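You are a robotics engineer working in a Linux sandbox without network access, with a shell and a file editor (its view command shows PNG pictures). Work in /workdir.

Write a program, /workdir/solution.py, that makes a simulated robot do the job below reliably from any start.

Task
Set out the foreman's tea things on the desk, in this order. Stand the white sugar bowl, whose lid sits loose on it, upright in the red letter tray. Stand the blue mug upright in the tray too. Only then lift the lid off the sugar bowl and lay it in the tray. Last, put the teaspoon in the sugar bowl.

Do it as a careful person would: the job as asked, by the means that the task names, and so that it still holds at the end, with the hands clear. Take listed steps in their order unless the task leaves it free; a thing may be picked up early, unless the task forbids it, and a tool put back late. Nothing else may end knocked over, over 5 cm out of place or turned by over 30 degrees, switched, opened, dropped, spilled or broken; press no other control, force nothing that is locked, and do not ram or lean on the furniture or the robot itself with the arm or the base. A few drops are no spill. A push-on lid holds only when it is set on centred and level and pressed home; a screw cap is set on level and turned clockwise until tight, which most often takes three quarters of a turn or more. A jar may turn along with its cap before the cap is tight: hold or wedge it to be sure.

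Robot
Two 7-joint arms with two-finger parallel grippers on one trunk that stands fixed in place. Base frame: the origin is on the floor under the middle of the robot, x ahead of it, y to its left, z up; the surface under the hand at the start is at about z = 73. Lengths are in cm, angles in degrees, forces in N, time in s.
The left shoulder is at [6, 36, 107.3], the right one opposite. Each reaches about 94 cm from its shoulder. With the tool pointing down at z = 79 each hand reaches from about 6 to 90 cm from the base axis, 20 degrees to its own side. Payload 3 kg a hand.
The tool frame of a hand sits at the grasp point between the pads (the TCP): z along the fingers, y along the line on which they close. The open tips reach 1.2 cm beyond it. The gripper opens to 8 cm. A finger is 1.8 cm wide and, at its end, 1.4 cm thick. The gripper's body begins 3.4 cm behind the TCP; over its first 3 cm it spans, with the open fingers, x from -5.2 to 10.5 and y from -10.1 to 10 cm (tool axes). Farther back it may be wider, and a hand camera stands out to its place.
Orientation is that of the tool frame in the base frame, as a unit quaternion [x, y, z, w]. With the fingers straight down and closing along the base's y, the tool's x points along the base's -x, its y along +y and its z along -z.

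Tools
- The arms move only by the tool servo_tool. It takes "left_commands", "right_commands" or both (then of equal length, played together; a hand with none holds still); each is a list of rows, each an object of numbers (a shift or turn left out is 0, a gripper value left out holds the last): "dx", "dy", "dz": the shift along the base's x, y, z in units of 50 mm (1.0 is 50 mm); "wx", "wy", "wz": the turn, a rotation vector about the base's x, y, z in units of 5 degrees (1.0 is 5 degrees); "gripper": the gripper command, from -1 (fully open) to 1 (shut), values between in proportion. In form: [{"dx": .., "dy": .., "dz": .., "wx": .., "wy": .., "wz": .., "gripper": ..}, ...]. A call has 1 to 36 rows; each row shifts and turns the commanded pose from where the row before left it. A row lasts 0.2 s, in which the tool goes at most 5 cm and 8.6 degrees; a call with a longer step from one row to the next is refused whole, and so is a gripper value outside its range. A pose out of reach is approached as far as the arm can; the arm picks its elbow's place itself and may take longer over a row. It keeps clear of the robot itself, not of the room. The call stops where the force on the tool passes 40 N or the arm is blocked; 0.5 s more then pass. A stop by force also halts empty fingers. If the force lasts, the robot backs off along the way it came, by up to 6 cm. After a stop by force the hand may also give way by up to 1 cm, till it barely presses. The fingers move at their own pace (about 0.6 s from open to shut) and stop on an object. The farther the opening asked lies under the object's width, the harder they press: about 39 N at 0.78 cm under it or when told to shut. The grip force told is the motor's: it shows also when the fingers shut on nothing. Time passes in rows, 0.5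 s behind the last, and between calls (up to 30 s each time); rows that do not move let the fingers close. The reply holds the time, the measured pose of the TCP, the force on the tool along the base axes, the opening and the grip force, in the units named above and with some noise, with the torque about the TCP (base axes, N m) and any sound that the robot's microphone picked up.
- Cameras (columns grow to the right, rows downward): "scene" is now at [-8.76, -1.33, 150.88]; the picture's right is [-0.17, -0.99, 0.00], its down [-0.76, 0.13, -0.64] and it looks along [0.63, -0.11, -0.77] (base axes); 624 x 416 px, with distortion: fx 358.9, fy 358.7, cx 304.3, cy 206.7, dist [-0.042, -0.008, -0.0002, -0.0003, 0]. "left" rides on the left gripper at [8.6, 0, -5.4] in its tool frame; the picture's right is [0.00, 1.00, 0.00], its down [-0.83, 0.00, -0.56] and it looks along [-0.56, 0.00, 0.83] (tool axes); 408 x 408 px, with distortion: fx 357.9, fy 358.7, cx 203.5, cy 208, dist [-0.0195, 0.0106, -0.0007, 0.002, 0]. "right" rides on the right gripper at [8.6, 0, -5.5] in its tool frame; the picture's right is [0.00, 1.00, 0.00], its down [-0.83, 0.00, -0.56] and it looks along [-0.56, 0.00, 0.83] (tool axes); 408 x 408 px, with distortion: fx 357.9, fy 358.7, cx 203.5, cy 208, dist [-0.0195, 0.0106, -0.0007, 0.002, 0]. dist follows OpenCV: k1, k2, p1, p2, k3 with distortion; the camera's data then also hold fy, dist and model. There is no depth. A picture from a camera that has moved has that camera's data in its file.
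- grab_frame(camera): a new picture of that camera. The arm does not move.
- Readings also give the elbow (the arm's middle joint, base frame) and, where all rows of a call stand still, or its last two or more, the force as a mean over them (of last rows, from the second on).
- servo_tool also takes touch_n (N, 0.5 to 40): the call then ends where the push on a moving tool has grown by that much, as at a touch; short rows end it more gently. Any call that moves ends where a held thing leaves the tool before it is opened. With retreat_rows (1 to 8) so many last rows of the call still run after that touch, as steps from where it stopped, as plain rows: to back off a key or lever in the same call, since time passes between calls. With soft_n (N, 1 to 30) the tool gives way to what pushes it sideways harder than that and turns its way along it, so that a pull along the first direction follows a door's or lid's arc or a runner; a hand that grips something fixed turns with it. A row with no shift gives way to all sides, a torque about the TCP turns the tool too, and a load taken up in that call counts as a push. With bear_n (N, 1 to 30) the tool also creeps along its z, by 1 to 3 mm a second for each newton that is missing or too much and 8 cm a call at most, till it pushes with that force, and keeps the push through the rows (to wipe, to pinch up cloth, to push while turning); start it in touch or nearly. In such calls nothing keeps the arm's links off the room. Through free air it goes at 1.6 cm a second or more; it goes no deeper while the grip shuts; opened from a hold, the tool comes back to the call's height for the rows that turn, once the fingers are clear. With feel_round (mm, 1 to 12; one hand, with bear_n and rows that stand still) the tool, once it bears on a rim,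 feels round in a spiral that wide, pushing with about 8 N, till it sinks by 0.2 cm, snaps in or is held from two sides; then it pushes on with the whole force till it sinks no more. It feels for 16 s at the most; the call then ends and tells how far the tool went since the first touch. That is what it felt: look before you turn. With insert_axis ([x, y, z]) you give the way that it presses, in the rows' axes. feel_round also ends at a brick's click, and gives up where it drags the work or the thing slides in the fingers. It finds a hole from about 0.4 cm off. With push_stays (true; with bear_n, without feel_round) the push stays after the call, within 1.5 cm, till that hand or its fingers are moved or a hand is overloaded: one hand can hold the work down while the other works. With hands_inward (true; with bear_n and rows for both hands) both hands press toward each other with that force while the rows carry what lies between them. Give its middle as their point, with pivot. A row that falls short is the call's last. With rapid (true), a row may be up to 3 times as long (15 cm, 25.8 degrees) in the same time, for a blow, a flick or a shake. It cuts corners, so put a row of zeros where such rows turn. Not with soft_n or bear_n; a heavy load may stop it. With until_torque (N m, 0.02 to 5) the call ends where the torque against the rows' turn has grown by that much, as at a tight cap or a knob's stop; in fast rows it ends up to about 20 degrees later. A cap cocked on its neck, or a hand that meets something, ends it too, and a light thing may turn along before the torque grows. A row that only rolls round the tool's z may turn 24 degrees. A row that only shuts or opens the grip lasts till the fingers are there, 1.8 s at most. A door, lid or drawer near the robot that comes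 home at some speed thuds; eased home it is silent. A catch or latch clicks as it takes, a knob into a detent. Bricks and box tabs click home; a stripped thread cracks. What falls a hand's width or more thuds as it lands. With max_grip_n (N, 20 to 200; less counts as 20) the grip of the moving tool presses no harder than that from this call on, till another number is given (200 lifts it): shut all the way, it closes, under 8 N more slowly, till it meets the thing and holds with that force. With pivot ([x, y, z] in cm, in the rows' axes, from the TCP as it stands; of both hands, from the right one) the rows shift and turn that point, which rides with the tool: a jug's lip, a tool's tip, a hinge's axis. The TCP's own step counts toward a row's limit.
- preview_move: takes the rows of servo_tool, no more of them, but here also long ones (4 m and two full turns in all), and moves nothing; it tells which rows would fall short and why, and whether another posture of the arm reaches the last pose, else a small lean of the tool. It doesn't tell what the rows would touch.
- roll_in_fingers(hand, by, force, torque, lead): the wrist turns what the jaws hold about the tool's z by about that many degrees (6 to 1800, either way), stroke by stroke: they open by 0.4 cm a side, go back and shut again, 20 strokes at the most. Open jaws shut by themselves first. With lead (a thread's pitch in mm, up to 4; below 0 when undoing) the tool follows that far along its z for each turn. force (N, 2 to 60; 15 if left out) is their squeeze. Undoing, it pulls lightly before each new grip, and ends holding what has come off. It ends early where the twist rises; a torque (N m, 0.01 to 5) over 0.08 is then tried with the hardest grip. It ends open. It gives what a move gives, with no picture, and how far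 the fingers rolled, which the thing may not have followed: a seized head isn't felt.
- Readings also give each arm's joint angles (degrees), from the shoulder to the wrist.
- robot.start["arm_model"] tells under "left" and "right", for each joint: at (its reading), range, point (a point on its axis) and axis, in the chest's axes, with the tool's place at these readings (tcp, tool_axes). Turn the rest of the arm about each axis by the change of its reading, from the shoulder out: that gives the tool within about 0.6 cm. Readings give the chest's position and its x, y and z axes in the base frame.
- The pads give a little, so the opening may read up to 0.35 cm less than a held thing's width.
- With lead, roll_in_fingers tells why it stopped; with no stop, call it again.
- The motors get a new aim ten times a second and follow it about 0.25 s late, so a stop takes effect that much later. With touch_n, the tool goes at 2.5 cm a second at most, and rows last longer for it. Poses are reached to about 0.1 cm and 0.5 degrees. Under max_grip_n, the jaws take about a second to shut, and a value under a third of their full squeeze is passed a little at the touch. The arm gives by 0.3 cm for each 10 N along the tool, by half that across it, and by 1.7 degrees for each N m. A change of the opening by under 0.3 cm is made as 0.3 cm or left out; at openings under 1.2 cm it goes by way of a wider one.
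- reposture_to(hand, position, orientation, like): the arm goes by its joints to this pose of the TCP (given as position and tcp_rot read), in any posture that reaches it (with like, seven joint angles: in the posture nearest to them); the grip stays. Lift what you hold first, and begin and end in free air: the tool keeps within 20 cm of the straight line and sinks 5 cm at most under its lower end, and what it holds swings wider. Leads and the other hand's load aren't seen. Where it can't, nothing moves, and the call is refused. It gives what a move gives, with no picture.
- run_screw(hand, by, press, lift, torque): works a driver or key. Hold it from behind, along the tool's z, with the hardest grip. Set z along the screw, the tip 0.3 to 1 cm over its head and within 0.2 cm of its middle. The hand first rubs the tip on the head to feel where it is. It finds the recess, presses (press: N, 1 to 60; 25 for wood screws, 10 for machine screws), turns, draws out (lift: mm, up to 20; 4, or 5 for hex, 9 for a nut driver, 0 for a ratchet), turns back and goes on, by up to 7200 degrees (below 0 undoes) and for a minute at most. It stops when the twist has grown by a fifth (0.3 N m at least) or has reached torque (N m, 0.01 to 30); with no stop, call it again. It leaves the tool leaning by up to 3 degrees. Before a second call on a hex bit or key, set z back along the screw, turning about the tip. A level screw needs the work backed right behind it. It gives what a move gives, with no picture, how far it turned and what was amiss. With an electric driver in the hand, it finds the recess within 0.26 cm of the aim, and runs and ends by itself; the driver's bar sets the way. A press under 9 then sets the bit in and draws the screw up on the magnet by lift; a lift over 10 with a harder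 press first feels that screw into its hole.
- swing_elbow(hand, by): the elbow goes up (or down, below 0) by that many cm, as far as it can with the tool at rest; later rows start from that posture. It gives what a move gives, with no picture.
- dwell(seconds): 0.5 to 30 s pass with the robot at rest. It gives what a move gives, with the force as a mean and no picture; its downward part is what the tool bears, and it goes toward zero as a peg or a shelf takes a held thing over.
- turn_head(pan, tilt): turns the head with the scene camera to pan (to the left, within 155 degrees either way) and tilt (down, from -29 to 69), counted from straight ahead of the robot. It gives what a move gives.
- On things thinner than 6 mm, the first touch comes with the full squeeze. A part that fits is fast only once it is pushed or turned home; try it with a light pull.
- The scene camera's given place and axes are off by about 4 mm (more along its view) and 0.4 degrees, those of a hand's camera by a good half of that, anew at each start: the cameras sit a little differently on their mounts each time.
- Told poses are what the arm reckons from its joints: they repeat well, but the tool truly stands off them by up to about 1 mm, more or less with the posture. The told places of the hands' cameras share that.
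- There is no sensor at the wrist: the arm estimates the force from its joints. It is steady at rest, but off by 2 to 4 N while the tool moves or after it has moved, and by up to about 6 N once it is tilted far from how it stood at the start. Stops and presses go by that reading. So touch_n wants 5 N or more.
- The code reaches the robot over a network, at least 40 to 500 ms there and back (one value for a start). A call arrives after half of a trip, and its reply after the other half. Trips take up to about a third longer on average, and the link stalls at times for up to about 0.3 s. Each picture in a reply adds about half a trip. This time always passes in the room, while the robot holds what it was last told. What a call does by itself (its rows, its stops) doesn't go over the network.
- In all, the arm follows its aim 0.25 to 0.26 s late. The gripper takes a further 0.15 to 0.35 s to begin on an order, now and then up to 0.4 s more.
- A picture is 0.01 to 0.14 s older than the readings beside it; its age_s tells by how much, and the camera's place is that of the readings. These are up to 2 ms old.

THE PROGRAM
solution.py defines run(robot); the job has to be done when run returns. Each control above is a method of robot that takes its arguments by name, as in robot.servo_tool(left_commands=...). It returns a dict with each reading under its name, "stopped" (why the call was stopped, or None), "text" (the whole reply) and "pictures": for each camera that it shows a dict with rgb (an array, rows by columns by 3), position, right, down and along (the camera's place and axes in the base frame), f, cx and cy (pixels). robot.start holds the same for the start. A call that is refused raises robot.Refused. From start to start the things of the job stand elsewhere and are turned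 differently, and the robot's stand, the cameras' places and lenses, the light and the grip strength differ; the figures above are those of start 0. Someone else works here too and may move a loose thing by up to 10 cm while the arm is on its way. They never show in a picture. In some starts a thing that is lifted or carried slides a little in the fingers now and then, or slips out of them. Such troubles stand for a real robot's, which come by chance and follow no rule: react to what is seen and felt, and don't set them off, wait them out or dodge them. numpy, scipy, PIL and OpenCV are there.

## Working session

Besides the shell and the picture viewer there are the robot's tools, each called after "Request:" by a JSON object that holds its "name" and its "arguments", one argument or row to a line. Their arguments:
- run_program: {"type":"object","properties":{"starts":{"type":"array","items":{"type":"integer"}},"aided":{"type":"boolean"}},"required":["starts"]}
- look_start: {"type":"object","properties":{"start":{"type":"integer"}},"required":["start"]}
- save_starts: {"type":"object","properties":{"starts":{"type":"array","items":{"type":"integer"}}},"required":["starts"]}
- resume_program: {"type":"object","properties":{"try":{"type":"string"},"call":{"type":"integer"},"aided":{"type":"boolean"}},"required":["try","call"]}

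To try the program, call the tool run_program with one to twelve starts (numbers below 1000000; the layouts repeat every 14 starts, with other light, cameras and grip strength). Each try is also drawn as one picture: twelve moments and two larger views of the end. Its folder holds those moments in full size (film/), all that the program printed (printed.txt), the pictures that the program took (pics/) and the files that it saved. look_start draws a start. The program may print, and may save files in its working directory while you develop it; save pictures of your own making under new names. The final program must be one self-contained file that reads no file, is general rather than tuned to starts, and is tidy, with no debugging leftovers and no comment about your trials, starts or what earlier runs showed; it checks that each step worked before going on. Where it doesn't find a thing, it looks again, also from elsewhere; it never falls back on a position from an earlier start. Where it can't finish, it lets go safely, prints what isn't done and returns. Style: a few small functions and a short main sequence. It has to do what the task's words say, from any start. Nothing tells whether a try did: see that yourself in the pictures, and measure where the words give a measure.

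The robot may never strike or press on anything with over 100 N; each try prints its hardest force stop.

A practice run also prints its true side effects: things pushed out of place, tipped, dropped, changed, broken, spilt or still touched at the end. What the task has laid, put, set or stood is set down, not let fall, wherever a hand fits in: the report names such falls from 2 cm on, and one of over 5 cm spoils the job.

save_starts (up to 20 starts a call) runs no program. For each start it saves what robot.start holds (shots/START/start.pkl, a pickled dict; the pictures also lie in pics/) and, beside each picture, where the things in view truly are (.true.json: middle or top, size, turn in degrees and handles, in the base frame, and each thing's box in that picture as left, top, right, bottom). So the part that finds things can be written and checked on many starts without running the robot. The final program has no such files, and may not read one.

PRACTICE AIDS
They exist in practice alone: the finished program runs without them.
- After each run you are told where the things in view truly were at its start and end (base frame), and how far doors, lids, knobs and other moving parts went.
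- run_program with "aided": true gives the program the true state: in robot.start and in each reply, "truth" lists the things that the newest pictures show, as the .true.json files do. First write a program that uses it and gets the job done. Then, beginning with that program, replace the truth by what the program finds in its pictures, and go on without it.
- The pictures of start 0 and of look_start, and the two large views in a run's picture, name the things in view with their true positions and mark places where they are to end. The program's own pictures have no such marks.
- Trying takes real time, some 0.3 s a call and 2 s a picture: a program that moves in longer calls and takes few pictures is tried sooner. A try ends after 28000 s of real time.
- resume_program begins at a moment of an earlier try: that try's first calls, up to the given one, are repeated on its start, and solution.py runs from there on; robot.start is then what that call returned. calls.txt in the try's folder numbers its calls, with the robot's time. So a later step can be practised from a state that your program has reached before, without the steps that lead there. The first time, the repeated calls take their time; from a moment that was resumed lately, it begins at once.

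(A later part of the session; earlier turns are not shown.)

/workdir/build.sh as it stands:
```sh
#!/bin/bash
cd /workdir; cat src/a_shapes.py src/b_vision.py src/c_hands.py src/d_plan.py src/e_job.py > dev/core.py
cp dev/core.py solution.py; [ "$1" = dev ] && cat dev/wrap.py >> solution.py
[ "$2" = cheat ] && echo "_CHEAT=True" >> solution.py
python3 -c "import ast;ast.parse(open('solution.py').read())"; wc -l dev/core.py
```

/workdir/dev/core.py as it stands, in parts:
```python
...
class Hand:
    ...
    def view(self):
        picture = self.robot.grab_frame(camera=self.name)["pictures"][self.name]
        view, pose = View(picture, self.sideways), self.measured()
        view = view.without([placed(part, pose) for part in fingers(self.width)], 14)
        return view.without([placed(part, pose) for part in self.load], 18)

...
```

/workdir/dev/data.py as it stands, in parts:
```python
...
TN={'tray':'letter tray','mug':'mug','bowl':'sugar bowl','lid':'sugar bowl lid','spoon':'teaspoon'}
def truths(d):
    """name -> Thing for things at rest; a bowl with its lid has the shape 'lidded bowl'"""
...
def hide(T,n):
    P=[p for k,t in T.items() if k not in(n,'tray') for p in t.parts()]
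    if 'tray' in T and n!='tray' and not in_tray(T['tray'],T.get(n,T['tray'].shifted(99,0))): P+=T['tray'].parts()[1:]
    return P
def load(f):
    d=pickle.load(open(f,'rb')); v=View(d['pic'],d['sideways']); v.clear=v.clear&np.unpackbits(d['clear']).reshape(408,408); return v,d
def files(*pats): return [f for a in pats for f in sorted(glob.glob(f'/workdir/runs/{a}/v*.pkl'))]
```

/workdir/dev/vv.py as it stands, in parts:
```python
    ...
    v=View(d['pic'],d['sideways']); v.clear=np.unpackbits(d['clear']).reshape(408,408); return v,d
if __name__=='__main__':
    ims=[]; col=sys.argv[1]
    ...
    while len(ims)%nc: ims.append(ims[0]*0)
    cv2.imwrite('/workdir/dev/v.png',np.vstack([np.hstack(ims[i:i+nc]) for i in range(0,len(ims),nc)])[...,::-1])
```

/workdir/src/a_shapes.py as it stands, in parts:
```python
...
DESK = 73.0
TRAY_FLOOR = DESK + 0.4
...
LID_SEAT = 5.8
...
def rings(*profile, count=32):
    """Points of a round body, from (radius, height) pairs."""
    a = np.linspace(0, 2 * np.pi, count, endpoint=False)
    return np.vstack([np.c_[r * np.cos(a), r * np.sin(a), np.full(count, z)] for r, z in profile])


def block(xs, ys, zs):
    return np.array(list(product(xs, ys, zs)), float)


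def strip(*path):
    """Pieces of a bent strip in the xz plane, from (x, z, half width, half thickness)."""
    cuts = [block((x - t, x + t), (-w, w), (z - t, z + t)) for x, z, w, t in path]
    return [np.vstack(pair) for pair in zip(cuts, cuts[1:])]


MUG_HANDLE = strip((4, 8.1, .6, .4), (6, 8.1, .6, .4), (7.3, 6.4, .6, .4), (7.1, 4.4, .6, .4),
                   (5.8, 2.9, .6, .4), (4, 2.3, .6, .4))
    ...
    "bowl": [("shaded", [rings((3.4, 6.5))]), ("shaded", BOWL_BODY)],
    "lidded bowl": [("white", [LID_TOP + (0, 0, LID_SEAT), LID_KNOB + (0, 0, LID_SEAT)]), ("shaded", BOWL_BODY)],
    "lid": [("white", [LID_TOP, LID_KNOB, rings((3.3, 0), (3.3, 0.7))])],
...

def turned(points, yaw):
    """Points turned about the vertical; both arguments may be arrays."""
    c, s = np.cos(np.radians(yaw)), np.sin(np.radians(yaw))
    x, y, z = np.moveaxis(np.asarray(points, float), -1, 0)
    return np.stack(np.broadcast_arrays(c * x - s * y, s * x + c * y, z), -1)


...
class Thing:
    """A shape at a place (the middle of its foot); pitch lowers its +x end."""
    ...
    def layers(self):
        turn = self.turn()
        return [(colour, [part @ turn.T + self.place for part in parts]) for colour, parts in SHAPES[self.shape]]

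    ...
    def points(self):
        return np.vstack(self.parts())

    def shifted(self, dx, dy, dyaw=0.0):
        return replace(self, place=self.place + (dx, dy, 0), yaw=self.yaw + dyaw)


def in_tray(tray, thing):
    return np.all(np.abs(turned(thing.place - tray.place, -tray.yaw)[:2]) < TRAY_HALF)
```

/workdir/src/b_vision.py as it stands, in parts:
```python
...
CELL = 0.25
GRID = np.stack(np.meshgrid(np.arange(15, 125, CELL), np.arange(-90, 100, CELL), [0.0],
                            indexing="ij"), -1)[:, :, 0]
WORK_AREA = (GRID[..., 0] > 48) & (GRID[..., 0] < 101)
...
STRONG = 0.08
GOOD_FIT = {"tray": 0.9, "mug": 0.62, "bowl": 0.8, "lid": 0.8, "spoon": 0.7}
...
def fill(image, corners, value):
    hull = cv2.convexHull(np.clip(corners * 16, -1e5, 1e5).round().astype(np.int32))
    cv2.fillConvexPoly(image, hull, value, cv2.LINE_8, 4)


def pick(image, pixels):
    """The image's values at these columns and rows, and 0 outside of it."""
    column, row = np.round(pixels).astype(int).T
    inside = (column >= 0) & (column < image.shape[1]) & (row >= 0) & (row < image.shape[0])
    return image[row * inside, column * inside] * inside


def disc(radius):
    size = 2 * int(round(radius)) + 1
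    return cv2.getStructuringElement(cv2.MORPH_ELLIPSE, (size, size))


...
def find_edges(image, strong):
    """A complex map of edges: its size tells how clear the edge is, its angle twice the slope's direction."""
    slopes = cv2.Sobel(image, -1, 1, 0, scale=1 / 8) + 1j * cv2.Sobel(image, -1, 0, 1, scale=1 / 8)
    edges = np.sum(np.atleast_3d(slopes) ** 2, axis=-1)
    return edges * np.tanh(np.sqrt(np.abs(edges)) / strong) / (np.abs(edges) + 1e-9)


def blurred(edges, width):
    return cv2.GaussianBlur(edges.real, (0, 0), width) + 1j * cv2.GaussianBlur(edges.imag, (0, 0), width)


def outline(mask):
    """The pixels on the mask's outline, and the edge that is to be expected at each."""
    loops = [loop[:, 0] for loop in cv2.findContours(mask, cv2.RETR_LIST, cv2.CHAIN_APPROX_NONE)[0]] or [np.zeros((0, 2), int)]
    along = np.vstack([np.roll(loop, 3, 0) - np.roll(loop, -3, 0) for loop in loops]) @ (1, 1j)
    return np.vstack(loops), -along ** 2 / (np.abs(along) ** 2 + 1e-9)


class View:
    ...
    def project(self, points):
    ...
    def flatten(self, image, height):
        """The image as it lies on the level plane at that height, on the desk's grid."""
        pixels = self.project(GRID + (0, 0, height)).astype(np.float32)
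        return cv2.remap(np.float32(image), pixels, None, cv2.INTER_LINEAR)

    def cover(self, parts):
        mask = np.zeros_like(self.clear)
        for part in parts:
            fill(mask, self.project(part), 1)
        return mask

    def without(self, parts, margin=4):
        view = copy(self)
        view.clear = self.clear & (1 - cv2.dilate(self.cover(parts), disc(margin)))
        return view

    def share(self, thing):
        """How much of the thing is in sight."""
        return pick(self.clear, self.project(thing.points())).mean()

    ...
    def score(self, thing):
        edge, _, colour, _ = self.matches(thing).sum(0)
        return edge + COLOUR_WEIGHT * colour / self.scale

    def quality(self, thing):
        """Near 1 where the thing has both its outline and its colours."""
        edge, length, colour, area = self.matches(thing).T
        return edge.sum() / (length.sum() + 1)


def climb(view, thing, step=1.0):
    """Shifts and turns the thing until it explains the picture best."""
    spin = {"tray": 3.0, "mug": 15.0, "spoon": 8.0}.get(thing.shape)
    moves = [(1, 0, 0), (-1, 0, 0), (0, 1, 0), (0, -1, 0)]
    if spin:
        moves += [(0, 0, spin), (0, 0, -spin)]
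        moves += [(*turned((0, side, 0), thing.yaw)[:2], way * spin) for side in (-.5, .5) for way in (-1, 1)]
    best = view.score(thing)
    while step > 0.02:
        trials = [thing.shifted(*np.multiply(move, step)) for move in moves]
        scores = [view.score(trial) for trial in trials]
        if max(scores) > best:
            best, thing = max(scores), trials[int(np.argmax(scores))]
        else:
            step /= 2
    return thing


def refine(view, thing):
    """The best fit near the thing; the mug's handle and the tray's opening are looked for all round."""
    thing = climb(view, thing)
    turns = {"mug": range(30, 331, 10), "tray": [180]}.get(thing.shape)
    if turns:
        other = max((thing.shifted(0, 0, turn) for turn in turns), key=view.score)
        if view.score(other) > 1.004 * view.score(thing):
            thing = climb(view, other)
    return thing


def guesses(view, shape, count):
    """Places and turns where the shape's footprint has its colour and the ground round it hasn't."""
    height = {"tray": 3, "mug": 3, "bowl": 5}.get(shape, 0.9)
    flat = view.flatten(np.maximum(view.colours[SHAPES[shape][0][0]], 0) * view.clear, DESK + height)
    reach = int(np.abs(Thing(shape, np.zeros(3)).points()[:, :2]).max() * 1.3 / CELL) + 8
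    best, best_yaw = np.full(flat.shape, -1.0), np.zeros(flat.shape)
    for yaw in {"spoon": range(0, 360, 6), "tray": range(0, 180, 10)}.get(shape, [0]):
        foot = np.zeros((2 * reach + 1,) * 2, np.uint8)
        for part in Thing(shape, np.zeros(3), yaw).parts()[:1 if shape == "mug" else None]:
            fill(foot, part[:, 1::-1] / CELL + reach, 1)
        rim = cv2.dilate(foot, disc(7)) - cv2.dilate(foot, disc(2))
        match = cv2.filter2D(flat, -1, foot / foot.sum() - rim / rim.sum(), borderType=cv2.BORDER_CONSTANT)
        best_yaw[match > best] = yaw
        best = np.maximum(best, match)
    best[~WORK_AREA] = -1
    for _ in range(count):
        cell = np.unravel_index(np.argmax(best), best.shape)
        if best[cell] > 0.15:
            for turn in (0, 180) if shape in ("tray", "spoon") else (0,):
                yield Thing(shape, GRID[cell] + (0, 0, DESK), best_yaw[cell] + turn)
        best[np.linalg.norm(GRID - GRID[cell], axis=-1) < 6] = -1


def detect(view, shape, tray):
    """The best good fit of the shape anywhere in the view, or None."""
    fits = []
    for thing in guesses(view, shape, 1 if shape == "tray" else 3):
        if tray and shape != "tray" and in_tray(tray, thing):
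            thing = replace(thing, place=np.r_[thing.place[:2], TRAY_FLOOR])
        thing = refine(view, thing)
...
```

```bash
cd /workdir && python3 - <<'EOF'
s=open('src/a_shapes.py').read()
a=s.index('MUG_HANDLE ='); b=s.index('def turned')
s=s[:a]+'''MUG_HANDLE = strip((3.9, 8.1, .55, .25), (5.4, 8.3, .55, .25), (6.7, 7.25, .55, .25), (7.15, 5.9, .55, .25),
                   (6.85, 4.45, .55, .25), (5.75, 2.8, .55, .25), (4, 1.7, .55, .25))
BOWL_BODY = [rings((2.9, 0), (3.6, 1), (4.2, 2), (4.47, 3.2), (4.3, 4.2), (3.9, 5.5)), rings((3.93, 5.5), (3.93, 6.4))]
LID_TOP = [rings((3.9, 0.7), (3.8, 0.9), (1, 1.8)), rings((0.6, 2.3), (1.1, 2.9), (0.55, 3.5))]
SPOON_HANDLE = strip((-6.9, .15, .25, .06), (-6.3, .15, .45, .06), (-5, .1, .46, .06), (-2, .6, .24, .06),
                     (1.2, 1.2, .18, .06), (2.7, 1.2, .34, .06))
SPOON_SCOOP = rings((1, 0.95), (0.6, 0.35)) * (2.3, 1.45, 1) + (4.7, 0, 0)
TRAY_WALLS = [block((-12.6, -12.3), (-17.1, 17.1), (0, 6.3)), block((12.3, 12.6), (-17.1, 17.1), (0, 6.3)),
              block((-12.6, 12.6), (16.8, 17.1), (0, 6.3)), block((-12.6, 12.6), (-17.1, -16.8), (0, 0.9)),
              block((-12.6, -9.8), (-17.1, -16.8), (0, 6.3)), block((9.8, 12.6), (-17.1, -16.8), (0, 6.3))]

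# Each shape is a list of layers, the topmost first; a layer is a colour and its convex parts.
SHAPES = {
    "tray": [("red", [block((-12.4, 12.4), (-16.9, 16.9), (0, 0.4)), *TRAY_WALLS])],
    "mug": [("shaded", [rings((3.8, 9.5))]), ("blue", [rings((3.65, 0), (3.75, 0.4), (3.9, 9.45)), *MUG_HANDLE])],
    "bowl": [("shaded", [rings((3.53, 6.45))]), ("shaded", BOWL_BODY)],
    "lidded bowl": [("white", [part + (0, 0, LID_SEAT) for part in LID_TOP]), ("shaded", BOWL_BODY)],
    "lid": [("white", [*LID_TOP, rings((3.3, 0), (3.3, 0.7))])],
    "spoon": [("metal", [SPOON_SCOOP, *SPOON_HANDLE])],
}


'''+s[b:]
open('src/a_shapes.py','w').write(s)
s=open('src/b_vision.py').read()
a=s.index('def refine')
s=s[:a]+'''def refine(view, thing):
    """The best fit near the thing; the mug's handle and the tray's opening are looked for all round."""
    near = product(np.arange(-2, 3) * 0.45, np.arange(-2, 3) * 0.45, [0])
    if thing.shape == "spoon":
        near = product(np.arange(-5, 6) * 0.45, np.arange(-2, 3) * 0.35, [0])
    thing = climb(view, max((thing.shifted(*turned(shift, thing.yaw)) for shift in near), key=view.score))
    turns = {"mug": range(12, 349, 8), "tray": [180]}.get(thing.shape)
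    if turns:
        other = climb(view, max((thing.shifted(0, 0, turn) for turn in turns), key=view.score))
        if view.score(other) > 1.02 * view.score(thing):
            return other
    return thing


def stencil(shape, yaw, reach):
    """Weights for the colour and the edges of the shape's topmost layer, as seen from above."""
    foot = np.zeros((2 * reach + 1,) * 2, np.uint8)
    for part in Thing(shape, np.zeros(3), yaw).layers()[0][1]:
        fill(foot, part[:, 1::-1] / CELL + reach, 1)
    rim = cv2.dilate(foot, disc(7)) - cv2.dilate(foot, disc(2))
    pixels, expected = outline(foot)
    edges = np.zeros(foot.shape, complex)
    edges[pixels[:, 1], pixels[:, 0]] = expected / len(expected)
    return np.float32(np.dstack([(foot / foot.sum() - rim / rim.sum()) / 2, edges.real, edges.imag]))


def guesses(view, shape, count):
    """The places and turns where the shape's topmost layer best matches the flattened picture."""
    colour, parts = SHAPES[shape][0]
    height = DESK + (3 if shape == "tray" else np.median(parts[0][:, 2]))
    clear = view.flatten(cv2.erode(view.clear, disc(3)), height)
    edges = blurred(find_edges(view.flatten(view.logs, height), 1.5 * STRONG), 0.7) * clear
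    flat = np.float32(np.dstack([view.flatten(np.maximum(view.colours[colour], 0), height) * clear, edges.real, edges.imag]))
    reach = int(np.linalg.norm(np.vstack(parts)[:, :2], axis=1).max() / CELL) + 8
    left, top, wide, high = cv2.boundingRect(np.uint8(WORK_AREA & (clear > 0)))
    if not wide:
        return
    flat = np.pad(flat, ((reach,), (reach,), (0,)))[top:top + high + 2 * reach, left:left + wide + 2 * reach]
    yaws = {"spoon": range(0, 360, 5), "tray": range(0, 180, 6)}.get(shape, [0])
    matches = np.array([cv2.matchTemplate(flat, stencil(shape, yaw, reach), cv2.TM_CCORR) for yaw in yaws])
    places = GRID[top:top + high, left:left + wide] + (0, 0, DESK)
    for _ in range(count):
        turn, row, column = np.unravel_index(np.argmax(matches), matches.shape)
        if matches[turn, row, column] > 0.3:
            yield Thing(shape, places[row, column], yaws[turn])
        matches[:, np.linalg.norm(places - places[row, column], axis=-1) < 4] = 0


def detect(view, shape, tray):
    """The best good fit of the shape anywhere in the view, or None."""
    fits = []
    for thing in guesses(view, shape, 1 if shape == "tray" else 3):
        if tray and shape != "tray" and in_tray(tray, thing):
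            thing = replace(thing, place=np.r_[thing.place[:2], TRAY_FLOOR])
        thing = refine(view, thing)
        if view.share(thing) > 0.8 and view.quality(thing) > GOOD_FIT[shape]:
            fits.append(thing)
    return max(fits, key=view.score, default=None)
'''
s=s.replace("def climb(view, thing, step=1.0):","def climb(view, thing, step=0.3):")
open('src/b_vision.py','w').write(s)
EOF
./build.sh dev cheat
cat > dev/ev.py <<'EOF'
from data import *
from multiprocessing import Pool
import zlib
def feat(w,g):
    m=w.matches(g); return [round(float(m[:,0].sum()/(m[:,1].sum()+1)),2)]+[round(float(x),2) for x in m[:,2]/(m[:,3]+1)]
def one(f):
    v,d=load(f); T=truths(d); rng=np.random.default_rng(zlib.crc32(f.encode())); res=[]
    for n,t in T.items():
        w=v.without(hide(T,n)); sh=w.share(t); dist=np.linalg.norm(t.place-v.eye)
        if sh>.3:
            g=refine(w,t.shifted(*rng.uniform(-.7,.7,2),rng.uniform(-3,3)))
            e=g.place-t.place; r=v.axes[0]
            res.append(('pos',f,t.shape,sh,dist,e@r,e@np.cross(r,(0,0,1)),(g.yaw-t.yaw+180)%360-180,w.quality(g),feat(w,g)))
            a=rng.uniform(0,6.28); g=refine(w,t.shifted(*rng.uniform(3,9)*np.array([np.cos(a),np.sin(a)]),rng.uniform(-10,10)))
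            if np.linalg.norm(g.place-t.place)>1.5 and w.share(g)>.3: res.append(('neg',f,t.shape,w.share(g),dist,0,0,0,w.quality(g),feat(w,g)))
    if DET:
      for n in TN:
        if n==d['held'] or (n=='lid' and d['lid_on']): continue
        t=T.get(n); shape=t.shape if t else 'lidded bowl' if n=='bowl' and d['lid_on'] else n
        w=v.without(hide(T,n)); hit=False
        for g in guesses(w,shape,1 if n=='tray' else 3):
            if 'tray' in T and n!='tray' and in_tray(T['tray'],g): g=replace(g,place=np.r_[g.place[:2],TRAY_FLOOR])
            g=refine(w,g)
            if t and np.linalg.norm(g.place-t.place)<1.8 and (n not in('spoon','tray') or abs((g.yaw-t.yaw+180)%360-180)<20): hit=True
            elif w.share(g)>.8: res.append(('fp',f,shape,w.share(g),np.linalg.norm(g.place-v.eye),*g.place[:2],0,w.quality(g),feat(w,g)+[np.round(g.place[:2]).tolist()]))
        if t and w.share(t)>.85 and not hit: res.append(('miss',f,shape,w.share(t),0,0,0,0,0,[]))
    return res
DET='det' in sys.argv
if __name__=='__main__':
    R=[r for rs in Pool(2).map(one,files(*[a for a in sys.argv[1:] if a!='det']),1) for r in rs]; pickle.dump(R,open('/workdir/dev/ev.pkl','wb'))
    nm=lambda r:r[1].split('/')[-2].replace('start','')+':'+r[1][-6:-4]
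    for n in SHAPES:
        ok=lambda r:r[2]==n and r[3]>(.6 if n=='tray' else .4)
        for lo,hi in ((0,24),(24,45),(45,200)):
            P=[r for r in R if r[0]=='pos' and lo<=r[4]<hi and ok(r)]
            if not P: continue
            A=np.array([r[5:9] for r in P]); print(f'{n:5s} {lo}-{hi} n={len(P)} lat {A[:,0].mean():.2f}±{A[:,0].std():.2f} max {abs(A[:,0]).max():.2f} lon {A[:,1].mean():.2f}±{A[:,1].std():.2f} max {abs(A[:,1]).max():.2f} yawmax {abs(A[:,2]).max():.0f} q {np.percentile(A[:,3],[0,10,50]).round(2)}',nm(P[np.argmax(np.hypot(A[:,0],A[:,1]))]))
        P=sorted([r for r in R if r[0]=='pos' and ok(r)],key=lambda r:r[8])[:3]; print('   low',*[f'{nm(r)} s{r[3]:.1f} {r[9]}' for r in P])
        for k in ('neg','fp','miss'):
            N=sorted([r for r in R if r[0]==k and ok(r)],key=lambda r:-r[8])
            if N: print('  ',k,len(N),*[f'{nm(r)} {r[8]:.2f} {r[9]}' for r in N[:3]])
EOF
cd dev; time python3 ev.py '008*' det
```

```text
862 dev/core.py
tray  24-45 n=5 lat -0.16±0.09 max 0.26 lon -0.05±0.28 max 0.42 yawmax 1 q [0.69 0.78 0.99] 008_7:08
tray  45-200 n=3 lat -0.11±0.08 max 0.17 lon 0.09±0.26 max 0.42 yawmax 1 q [0.98 0.98 1.02] 008_7:03
   low 008_7:08 s0.8 [0.69, 0.88] 008_1:12 s0.8 [0.92, 0.93] 008_7:03 s0.8 [0.98, 0.91]
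   neg 1 008_4:03 0.59 [0.59, 0.74]
   fp 11 008_6:03 0.97 [0.97, 0.9, [69.0, -20.0]] 008_6:04 0.95 [0.95, 0.91, [69.0, -20.0]] 008_4:04 0.94 [0.94, 0.91, [71.0, -12.0]]
mug   0-24 n=14 lat -0.08±0.18 max 0.72 lon -0.09±0.18 max 0.41 yawmax 14 q [0.75 0.79 0.92] 008_7:19
mug   24-45 n=22 lat 0.01±0.22 max 0.60 lon -0.05±0.21 max 0.61 yawmax 3 q [0.76 0.94 1.02] 008_4:11
mug   45-200 n=11 lat 0.01±0.15 max 0.29 lon -0.18±0.51 max 1.21 yawmax 7 q [0.91 0.98 1.05] 008_4:01
   low 008_4:10 s0.5 [0.75, 0.98, 0.97] 008_7:14 s0.5 [0.76, 1.0, 0.94] 008_7:10 s0.5 [0.77, 0.98, 0.94]
   neg 19 008_7:09 0.37 [0.37, -0.57, 0.95] 008_7:20 0.34 [0.34, 0.43, 0.0] 008_6:09 0.26 [0.26, -0.42, 0.64]
   fp 92 008_5:01 0.60 [0.6, 0.87, 0.42, [99.0, 61.0]] 008_4:02 0.55 [0.55, 0.99, -1.0, [100.0, 13.0]] 008_0:01 0.48 [0.48, 0.76, 0.81, [97.0, 60.0]]
bowl  24-45 n=10 lat -0.10±0.17 max 0.43 lon -0.05±0.21 max 0.53 yawmax 3 q [0.69 0.86 0.96] 008_4:22
bowl  45-200 n=1 lat -0.09±0.00 max 0.09 lon -0.31±0.00 max 0.31 yawmax 0 q [0.72 0.72 0.72] 008_1:20
   low 008_4:19 s0.5 [0.69, 0.99, 0.2] 008_1:20 s0.4 [0.72, 1.0, 0.59] 008_7:16 s0.6 [0.88, 1.0, 0.61]
   neg 6 008_1:16 0.61 [0.61, 0.57, 0.93] 008_7:16 0.48 [0.48, 0.59, -0.24] 008_7:20 0.40 [0.4, -0.3, -0.12]
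   fp 16 008_4:22 0.51 [0.51, 0.95, -0.23, [59.0, -8.0]] 008_5:16 0.43 [0.43, 0.94, -0.09, [63.0, -13.0]] 008_0:19 0.38 [0.38, 1.0, -0.08, [72.0, -33.0]]
lidded bowl 0-24 n=20 lat -0.01±0.07 max 0.15 lon 0.11±0.18 max 0.48 yawmax 3 q [0.54 0.7  0.82] 008_7:14
lidded bowl 24-45 n=15 lat -0.00±0.07 max 0.15 lon 0.09±0.22 max 0.50 yawmax 3 q [0.87 0.91 1.02] 008_7:13
lidded bowl 45-200 n=14 lat -0.06±0.10 max 0.23 lon -0.15±0.37 max 1.04 yawmax 3 q [0.71 0.8  1.07] 008_7:10
   low 008_7:06 s1.0 [0.54, 0.89, 0.96] 008_5:06 s1.0 [0.64, 1.0, 0.08] 008_0:09 s1.0 [0.71, 0.87, 0.49]
   neg 27 008_0:11 0.49 [0.49, 0.96, -0.27] 008_0:02 0.44 [0.44, 1.0, -0.02] 008_4:03 0.42 [0.42, 1.0, -0.16]
   fp 93 008_0:03 0.47 [0.47, 0.99, -0.07, [71.0, 2.0]] 008_1:12 0.46 [0.46, 0.96, -0.26, [74.0, -15.0]] 008_4:03 0.45 [0.45, 1.0, -0.2, [70.0, 11.0]]
lid   24-45 n=8 lat -0.02±0.08 max 0.16 lon 0.01±0.13 max 0.25 yawmax 3 q [1.06 1.07 1.11] 008_4:19
   low 008_4:19 s1.0 [1.06, 1.0] 008_5:16 s1.0 [1.08, 1.0] 008_7:20 s1.0 [1.09, 0.94]
   fp 31 008_1:16 0.61 [0.61, -0.85, [87.0, -19.0]] 008_7:16 0.60 [0.6, -0.87, [82.0, -26.0]] 008_7:16 0.57 [0.57, -0.85, [82.0, -21.0]]
spoon 0-24 n=17 lat -0.08±0.13 max 0.52 lon 0.03±0.30 max 0.75 yawmax 1 q [0.53 0.59 0.68] 008_6:22
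spoon 24-45 n=11 lat 0.04±0.27 max 0.63 lon -0.20±0.42 max 1.27 yawmax 3 q [0.51 0.54 0.67] 008_4:05
spoon 45-200 n=14 lat -0.17±0.27 max 0.85 lon -0.14±0.30 max 0.85 yawmax 3 q [0.57 0.61 0.7 ] 008_5:08
   low 008_1:09 s1.0 [0.51, 0.87] 008_6:22 s0.6 [0.53, 0.81] 008_1:06 s0.7 [0.54, 0.91]
   neg 30 008_4:05 0.76 [0.76, 0.84] 008_6:21 0.56 [0.56, 0.82] 008_1:05 0.56 [0.56, 0.73]
   fp 197 008_4:04 0.98 [0.98, 0.75, [94.0, -34.0]] 008_0:04 0.97 [0.97, 0.73, [94.0, -44.0]] 008_5:04 0.97 [0.97, 0.76, [94.0, -44.0]]
real	2m59.556s
user	5m42.695s
sys	0m12.776s
```

```bash
cd /workdir/dev && cat > tt.py <<'EOF'
# zoomed overlay of the fit refined from the truth:  tt.py name RUN:n,n ...
from data import *
n=sys.argv[1]; ims=[]
for a in sys.argv[2:]:
    run,ns=a.split(':'); run=run.replace('_','_start')
    for k in ns.split(','):
        v,d=load(f'/workdir/runs/{run}/v{int(k):02d}.pkl'); T=truths(d)
        t=T[n]; w=v.without(hide(T,n)); g=refine(w,t)
        P=v.project(t.points()); c=(P.min(0)+P.max(0))/2; r=(P.max(0)-P.min(0)).max()/2*1.25; z=200/r
        M=np.array([[z,0,200-c[0]*z],[0,z,200-c[1]*z]]); im=v.rgb.copy(); im[w.clear==0]=im[w.clear==0]*.6
        im=cv2.warpAffine(im,M,(400,400),flags=cv2.INTER_CUBIC)
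        for p in g.parts():
            h=cv2.convexHull(((v.project(p)-c)*z+200).astype(np.float32)*8).astype(np.int32); cv2.polylines(im,[h],True,(0,255,0),1,cv2.LINE_AA,3)
        cv2.putText(im,f'{run[4:]}:{k} e={np.round(g.place-t.place,2)[:2]} q={w.quality(g):.2f}',(5,15),0,.45,(255,255,0),1); ims.append(im)
nc=min(4,len(ims))
while len(ims)%nc: ims.append(ims[0]*0)
cv2.imwrite('/workdir/dev/v.png',np.vstack([np.hstack(ims[i:i+nc]) for i in range(0,len(ims),nc)])[...,::-1])
EOF
python3 tt.py spoon 008_4:5,21 008_1:9,18,22 008_6:22 008_5:8 008_0:28
```

```text
(no output)
```

View /workdir/dev/v.png

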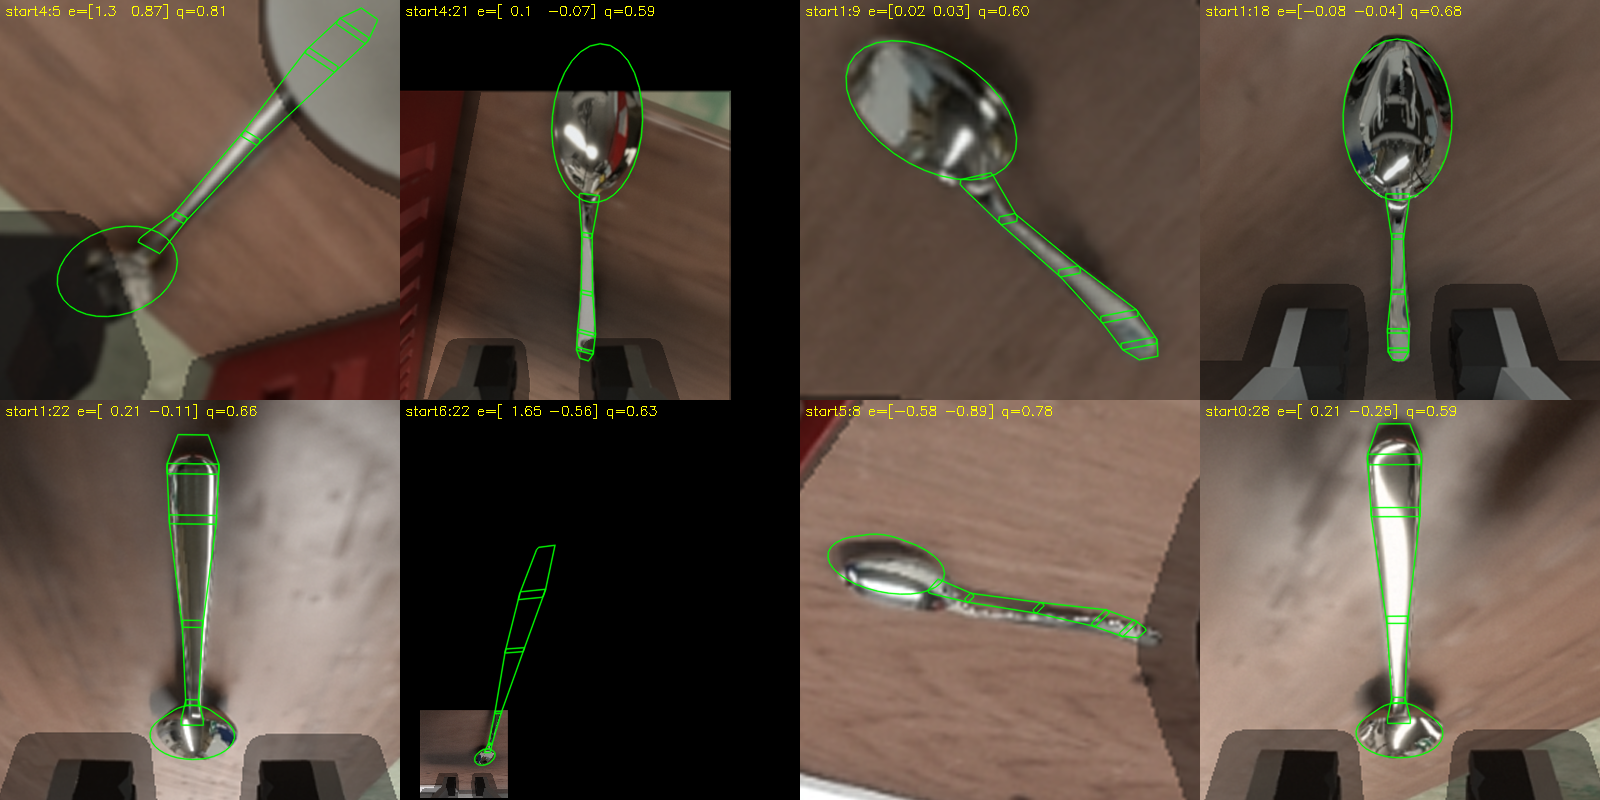

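```bash
cd /workdir/dev && python3 - <<'EOF'
from data import *
R=pickle.load(open('ev.pkl','rb'))
out=[]
for r in R:
    if r[2]=='spoon' and r[0] in('fp','pos') and r[8]>.42:
        v,d=load(r[1]); T=truths(d)
        p=T['spoon'].place if r[0]=='pos' else np.r_[r[5],r[6],73]
        ring=rings((1.8,0),(3,0),(4.5,0))+p; px=v.project(ring); ok=pick(v.without(hide(T,'spoon')).clear,px)>0
        wood=pick(v.colours['wood'],px)[ok].mean(); red=(pick(v.colours['red'],px)[ok]>0).mean(); wh=(pick(v.colours['white'],px)[ok]>0).mean()
        out.append((r[0],r[1][-18:-4],round(r[8],2),r[9][1],np.round(p[:2]).tolist(),round(wood,2),round(red,2),round(wh,2),round(r[3],2)))
P=sorted([o for o in out if o[0]=='pos'],key=lambda o:o[5])[:6]
F=sorted([o for o in out if o[0]=='fp' and o[5]+o[6]+o[7]>.55],key=lambda o:-o[2])[:25]
for o in P+F: print(*o)
print(len([o for o in out if o[0]=='fp']))
EOF
```

```text
pos 008_start5/v16 0.72 0.87 [85.0, 9.0] 0.0 0.0 0.97 0.5
pos 008_start5/v08 0.78 0.52 [85.0, 9.0] 0.03 0.0 0.97 0.88
pos 008_start5/v06 0.75 0.96 [85.0, 9.0] 0.04 0.0 0.92 0.93
pos 008_start0/v27 0.71 0.58 [64.0, 0.0] 0.24 0.0 0.24 0.94
pos 008_start1/v22 0.66 0.71 [64.0, 7.0] 0.4 0.0 0.52 1.0
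pos 008_start1/v21 0.71 0.53 [64.0, 7.0] 0.41 0.0 0.42 0.94
fp 008_start4/v04 0.98 0.75 [94.0, -34.0] 0.52 0.0 0.15 1.0
fp 008_start0/v04 0.97 0.73 [94.0, -44.0] 0.54 0.0 0.16 1.0
fp 008_start5/v04 0.97 0.76 [94.0, -44.0] 0.48 0.0 0.14 1.0
fp 008_start0/v04 0.96 0.38 [93.0, -49.0] 0.56 0.0 0.2 1.0
fp 008_start4/v03 0.96 0.67 [94.0, -34.0] 0.48 0.0 0.1 1.0
fp 008_start6/v04 0.96 0.65 [94.0, -39.0] 0.53 0.0 0.17 1.0
fp 008_start7/v03 0.96 0.67 [94.0, -39.0] 0.58 0.0 0.11 1.0
fp 008_start7/v04 0.96 0.78 [94.0, -39.0] 0.54 0.0 0.2 1.0
fp 008_start0/v04 0.95 0.41 [93.0, -49.0] 0.58 0.0 0.24 1.0
fp 008_start4/v03 0.95 0.4 [93.0, -39.0] 0.54 0.0 0.16 1.0
fp 008_start5/v04 0.95 0.44 [93.0, -49.0] 0.5 0.0 0.18 1.0
fp 008_start6/v04 0.95 0.4 [93.0, -44.0] 0.53 0.0 0.24 1.0
fp 008_start0/v11 0.94 0.91 [95.0, -44.0] 0.49 0.0 0.21 1.0
fp 008_start1/v04 0.94 0.16 [95.0, -34.0] 0.11 0.35 0.2 1.0
fp 008_start4/v04 0.94 0.4 [93.0, -39.0] 0.55 0.0 0.23 1.0
fp 008_start7/v04 0.93 0.48 [93.0, -44.0] 0.55 0.0 0.3 1.0
fp 008_start7/v11 0.91 -0.05 [97.0, 12.0] 0.65 0.0 0.34 0.82
fp 008_start7/v11 0.91 0.02 [97.0, 12.0] 0.64 0.0 0.36 0.82
fp 008_start4/v08 0.9 0.71 [92.0, -39.0] 0.47 0.0 0.29 0.88
fp 008_start7/v03 0.9 0.66 [94.0, -40.0] 0.59 0.0 0.09 1.0
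fp 008_start4/v04 0.89 0.4 [54.0, -15.0] 0.05 0.57 0.38 0.81
fp 008_start0/v11 0.87 0.88 [93.0, -49.0] 0.63 0.0 0.21 0.97
fp 008_start0/v11 0.87 0.79 [94.0, -50.0] 0.63 0.0 0.26 0.92
fp 008_start6/v02 0.87 -1.0 [98.0, 14.0] 0.6 0.0 0.4 1.0
fp 008_start0/v02 0.86 -1.0 [98.0, 8.0] 0.55 0.0 0.41 1.0
129
```

```bash
cd /workdir/dev && sed -i 's|    "spoon": \[("metal", \[SPOON_SCOOP, \*SPOON_HANDLE\])\],|    "spoon": [("metal", [SPOON_SCOOP, *SPOON_HANDLE])],|' ../src/a_shapes.py && cat > sp.py <<'EOF'
from data import *
from multiprocessing import Pool
def feats(w,g):
    out=[]
    whole=w.cover(g.parts()); sc=w.cover(g.parts()[:1]); px,ex=outline(whole); f=np.real(pick(w.edges,px)*ex.conj()); ok=pick(w.clear,px)>0; s=pick(sc,px)>0
    k=w.focal[0]/np.linalg.norm(g.place-w.eye)
    ring=(cv2.dilate(whole,disc(2.0*k))-cv2.dilate(whole,disc(.7*k)))&w.clear
    m=lambda a,k_: float(a[k_>0].mean()) if (k_>0).any() else 0
    return np.round([m(f,ok&s),m(f,ok&~s),m(w.colours['metal'],whole&w.clear),m(w.colours['metal'],ring),m(np.abs(w.edges),ring)],2).tolist()
def one(f):
    v,d=load(f); T=truths(d); R=[]
    if d['held']=='spoon': return R
    w=v.without(hide(T,'spoon')); t=T.get('spoon')
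    if t and w.share(t)>.55: g=refine(w,t); R.append(('pos',f[-18:-4],feats(w,g),round(w.share(g),2),round(np.linalg.norm(g.place-w.eye))))
    for g in guesses(w,'spoon',3):
        g=refine(w,g)
        if w.share(g)>.8 and not(t and np.linalg.norm(g.place-t.place)<2 and abs((g.yaw-t.yaw+180)%360-180)<20): R.append(('fp',f[-18:-4],feats(w,g),np.round(g.place[:2]).tolist()))
    return R
if __name__=='__main__':
    R=[r for rs in Pool(2).map(one,files('008*','007*'),1) for r in rs]; pickle.dump(R,open('sp.pkl','wb'))
    for k in('pos','fp'):
        A=np.array([r[2] for r in R if r[0]==k]); print(k,len(A)); print(np.percentile(A,[0,5,50,95,100],axis=0).round(2))
EOF
time python3 sp.py; python3 - <<'EOF'
import pickle
R=pickle.load(open('/workdir/dev/sp.pkl','rb'))
q=lambda f:min(f[0],f[1])+(f[2]-f[3])/4-f[4]
for r in sorted([r for r in R if r[0]=='pos'],key=lambda r:q(r[2]))[:8]: print(round(q(r[2]),2),r)
for r in sorted([r for r in R if r[0]=='fp'],key=lambda r:-q(r[2]))[:10]: print(round(q(r[2]),2),r)
EOF
```

```text
pos 57
[[ 0.28  0.58  0.41 -1.    0.09]
 [ 0.32  0.65  0.49 -1.    0.11]
 [ 0.52  0.79  0.77 -0.99  0.23]
 [ 0.74  0.89  0.94 -0.54  0.31]
 [ 0.76  1.    0.96 -0.09  0.32]]
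fp 327
[[-0.05 -0.08 -1.   -1.    0.11]
 [ 0.    0.18 -1.   -1.    0.17]
 [ 0.31  0.76  0.09 -0.61  0.28]
 [ 0.85  1.05  0.9   0.35  0.7 ]
 [ 0.91  1.1   1.    1.    0.83]]
0.33 ('pos', '008_start0/v28', [0.3, 0.67, 0.65, -0.45, 0.24], np.float64(1.0), 14)
0.38 ('pos', '008_start1/v22', [0.28, 0.78, 0.7, -0.54, 0.21], np.float64(1.0), 14)
0.4 ('pos', '007_start6/v01', [0.32, 0.77, 0.61, -0.99, 0.32], np.float64(1.0), 62)
0.47 ('pos', '008_start0/v27', [0.3, 0.82, 0.53, -0.84, 0.17], np.float64(0.94), 18)
0.48 ('pos', '008_start6/v02', [0.39, 0.66, 0.6, -1.0, 0.31], np.float64(1.0), 63)
0.48 ('pos', '008_start6/v01', [0.39, 0.75, 0.62, -0.99, 0.31], np.float64(1.0), 62)
0.51 ('pos', '007_start6/v02', [0.42, 0.69, 0.59, -1.0, 0.31], np.float64(1.0), 63)
0.54 ('pos', '008_start1/v01', [0.39, 0.91, 0.67, -1.0, 0.27], np.float64(1.0), 61)
0.66 ('fp', '008_start4/v22', [0.52, 0.91, 0.73, -0.94, 0.28], [60.0, 7.0])
0.65 ('fp', '008_start6/v16', [0.81, 0.88, 0.83, -0.42, 0.47], [94.0, -39.0])
0.62 ('fp', '007_start0/v08', [0.84, 0.93, 0.89, -0.26, 0.51], [94.0, -44.0])
0.6 ('fp', '008_start7/v04', [0.89, 1.01, 0.78, -0.51, 0.61], [94.0, -39.0])
0.6 ('fp', '007_start6/v04', [0.9, 1.02, 0.69, -0.54, 0.61], [94.0, -39.0])
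0.6 ('fp', '007_start0/v04', [0.9, 1.02, 0.76, -0.54, 0.63], [94.0, -44.0])
0.59 ('fp', '008_start4/v04', [0.9, 1.02, 0.75, -0.53, 0.63], [94.0, -34.0])
0.59 ('fp', '008_start4/v11', [0.81, 0.71, -0.6, -1.0, 0.22], [98.0, 17.0])
0.59 ('fp', '008_start0/v04', [0.9, 1.02, 0.73, -0.53, 0.63], [94.0, -44.0])
0.56 ('fp', '008_start6/v04', [0.87, 1.02, 0.65, -0.55, 0.61], [94.0, -39.0])
real	1m44.717s
user	3m21.934s
sys	0m4.389s
```

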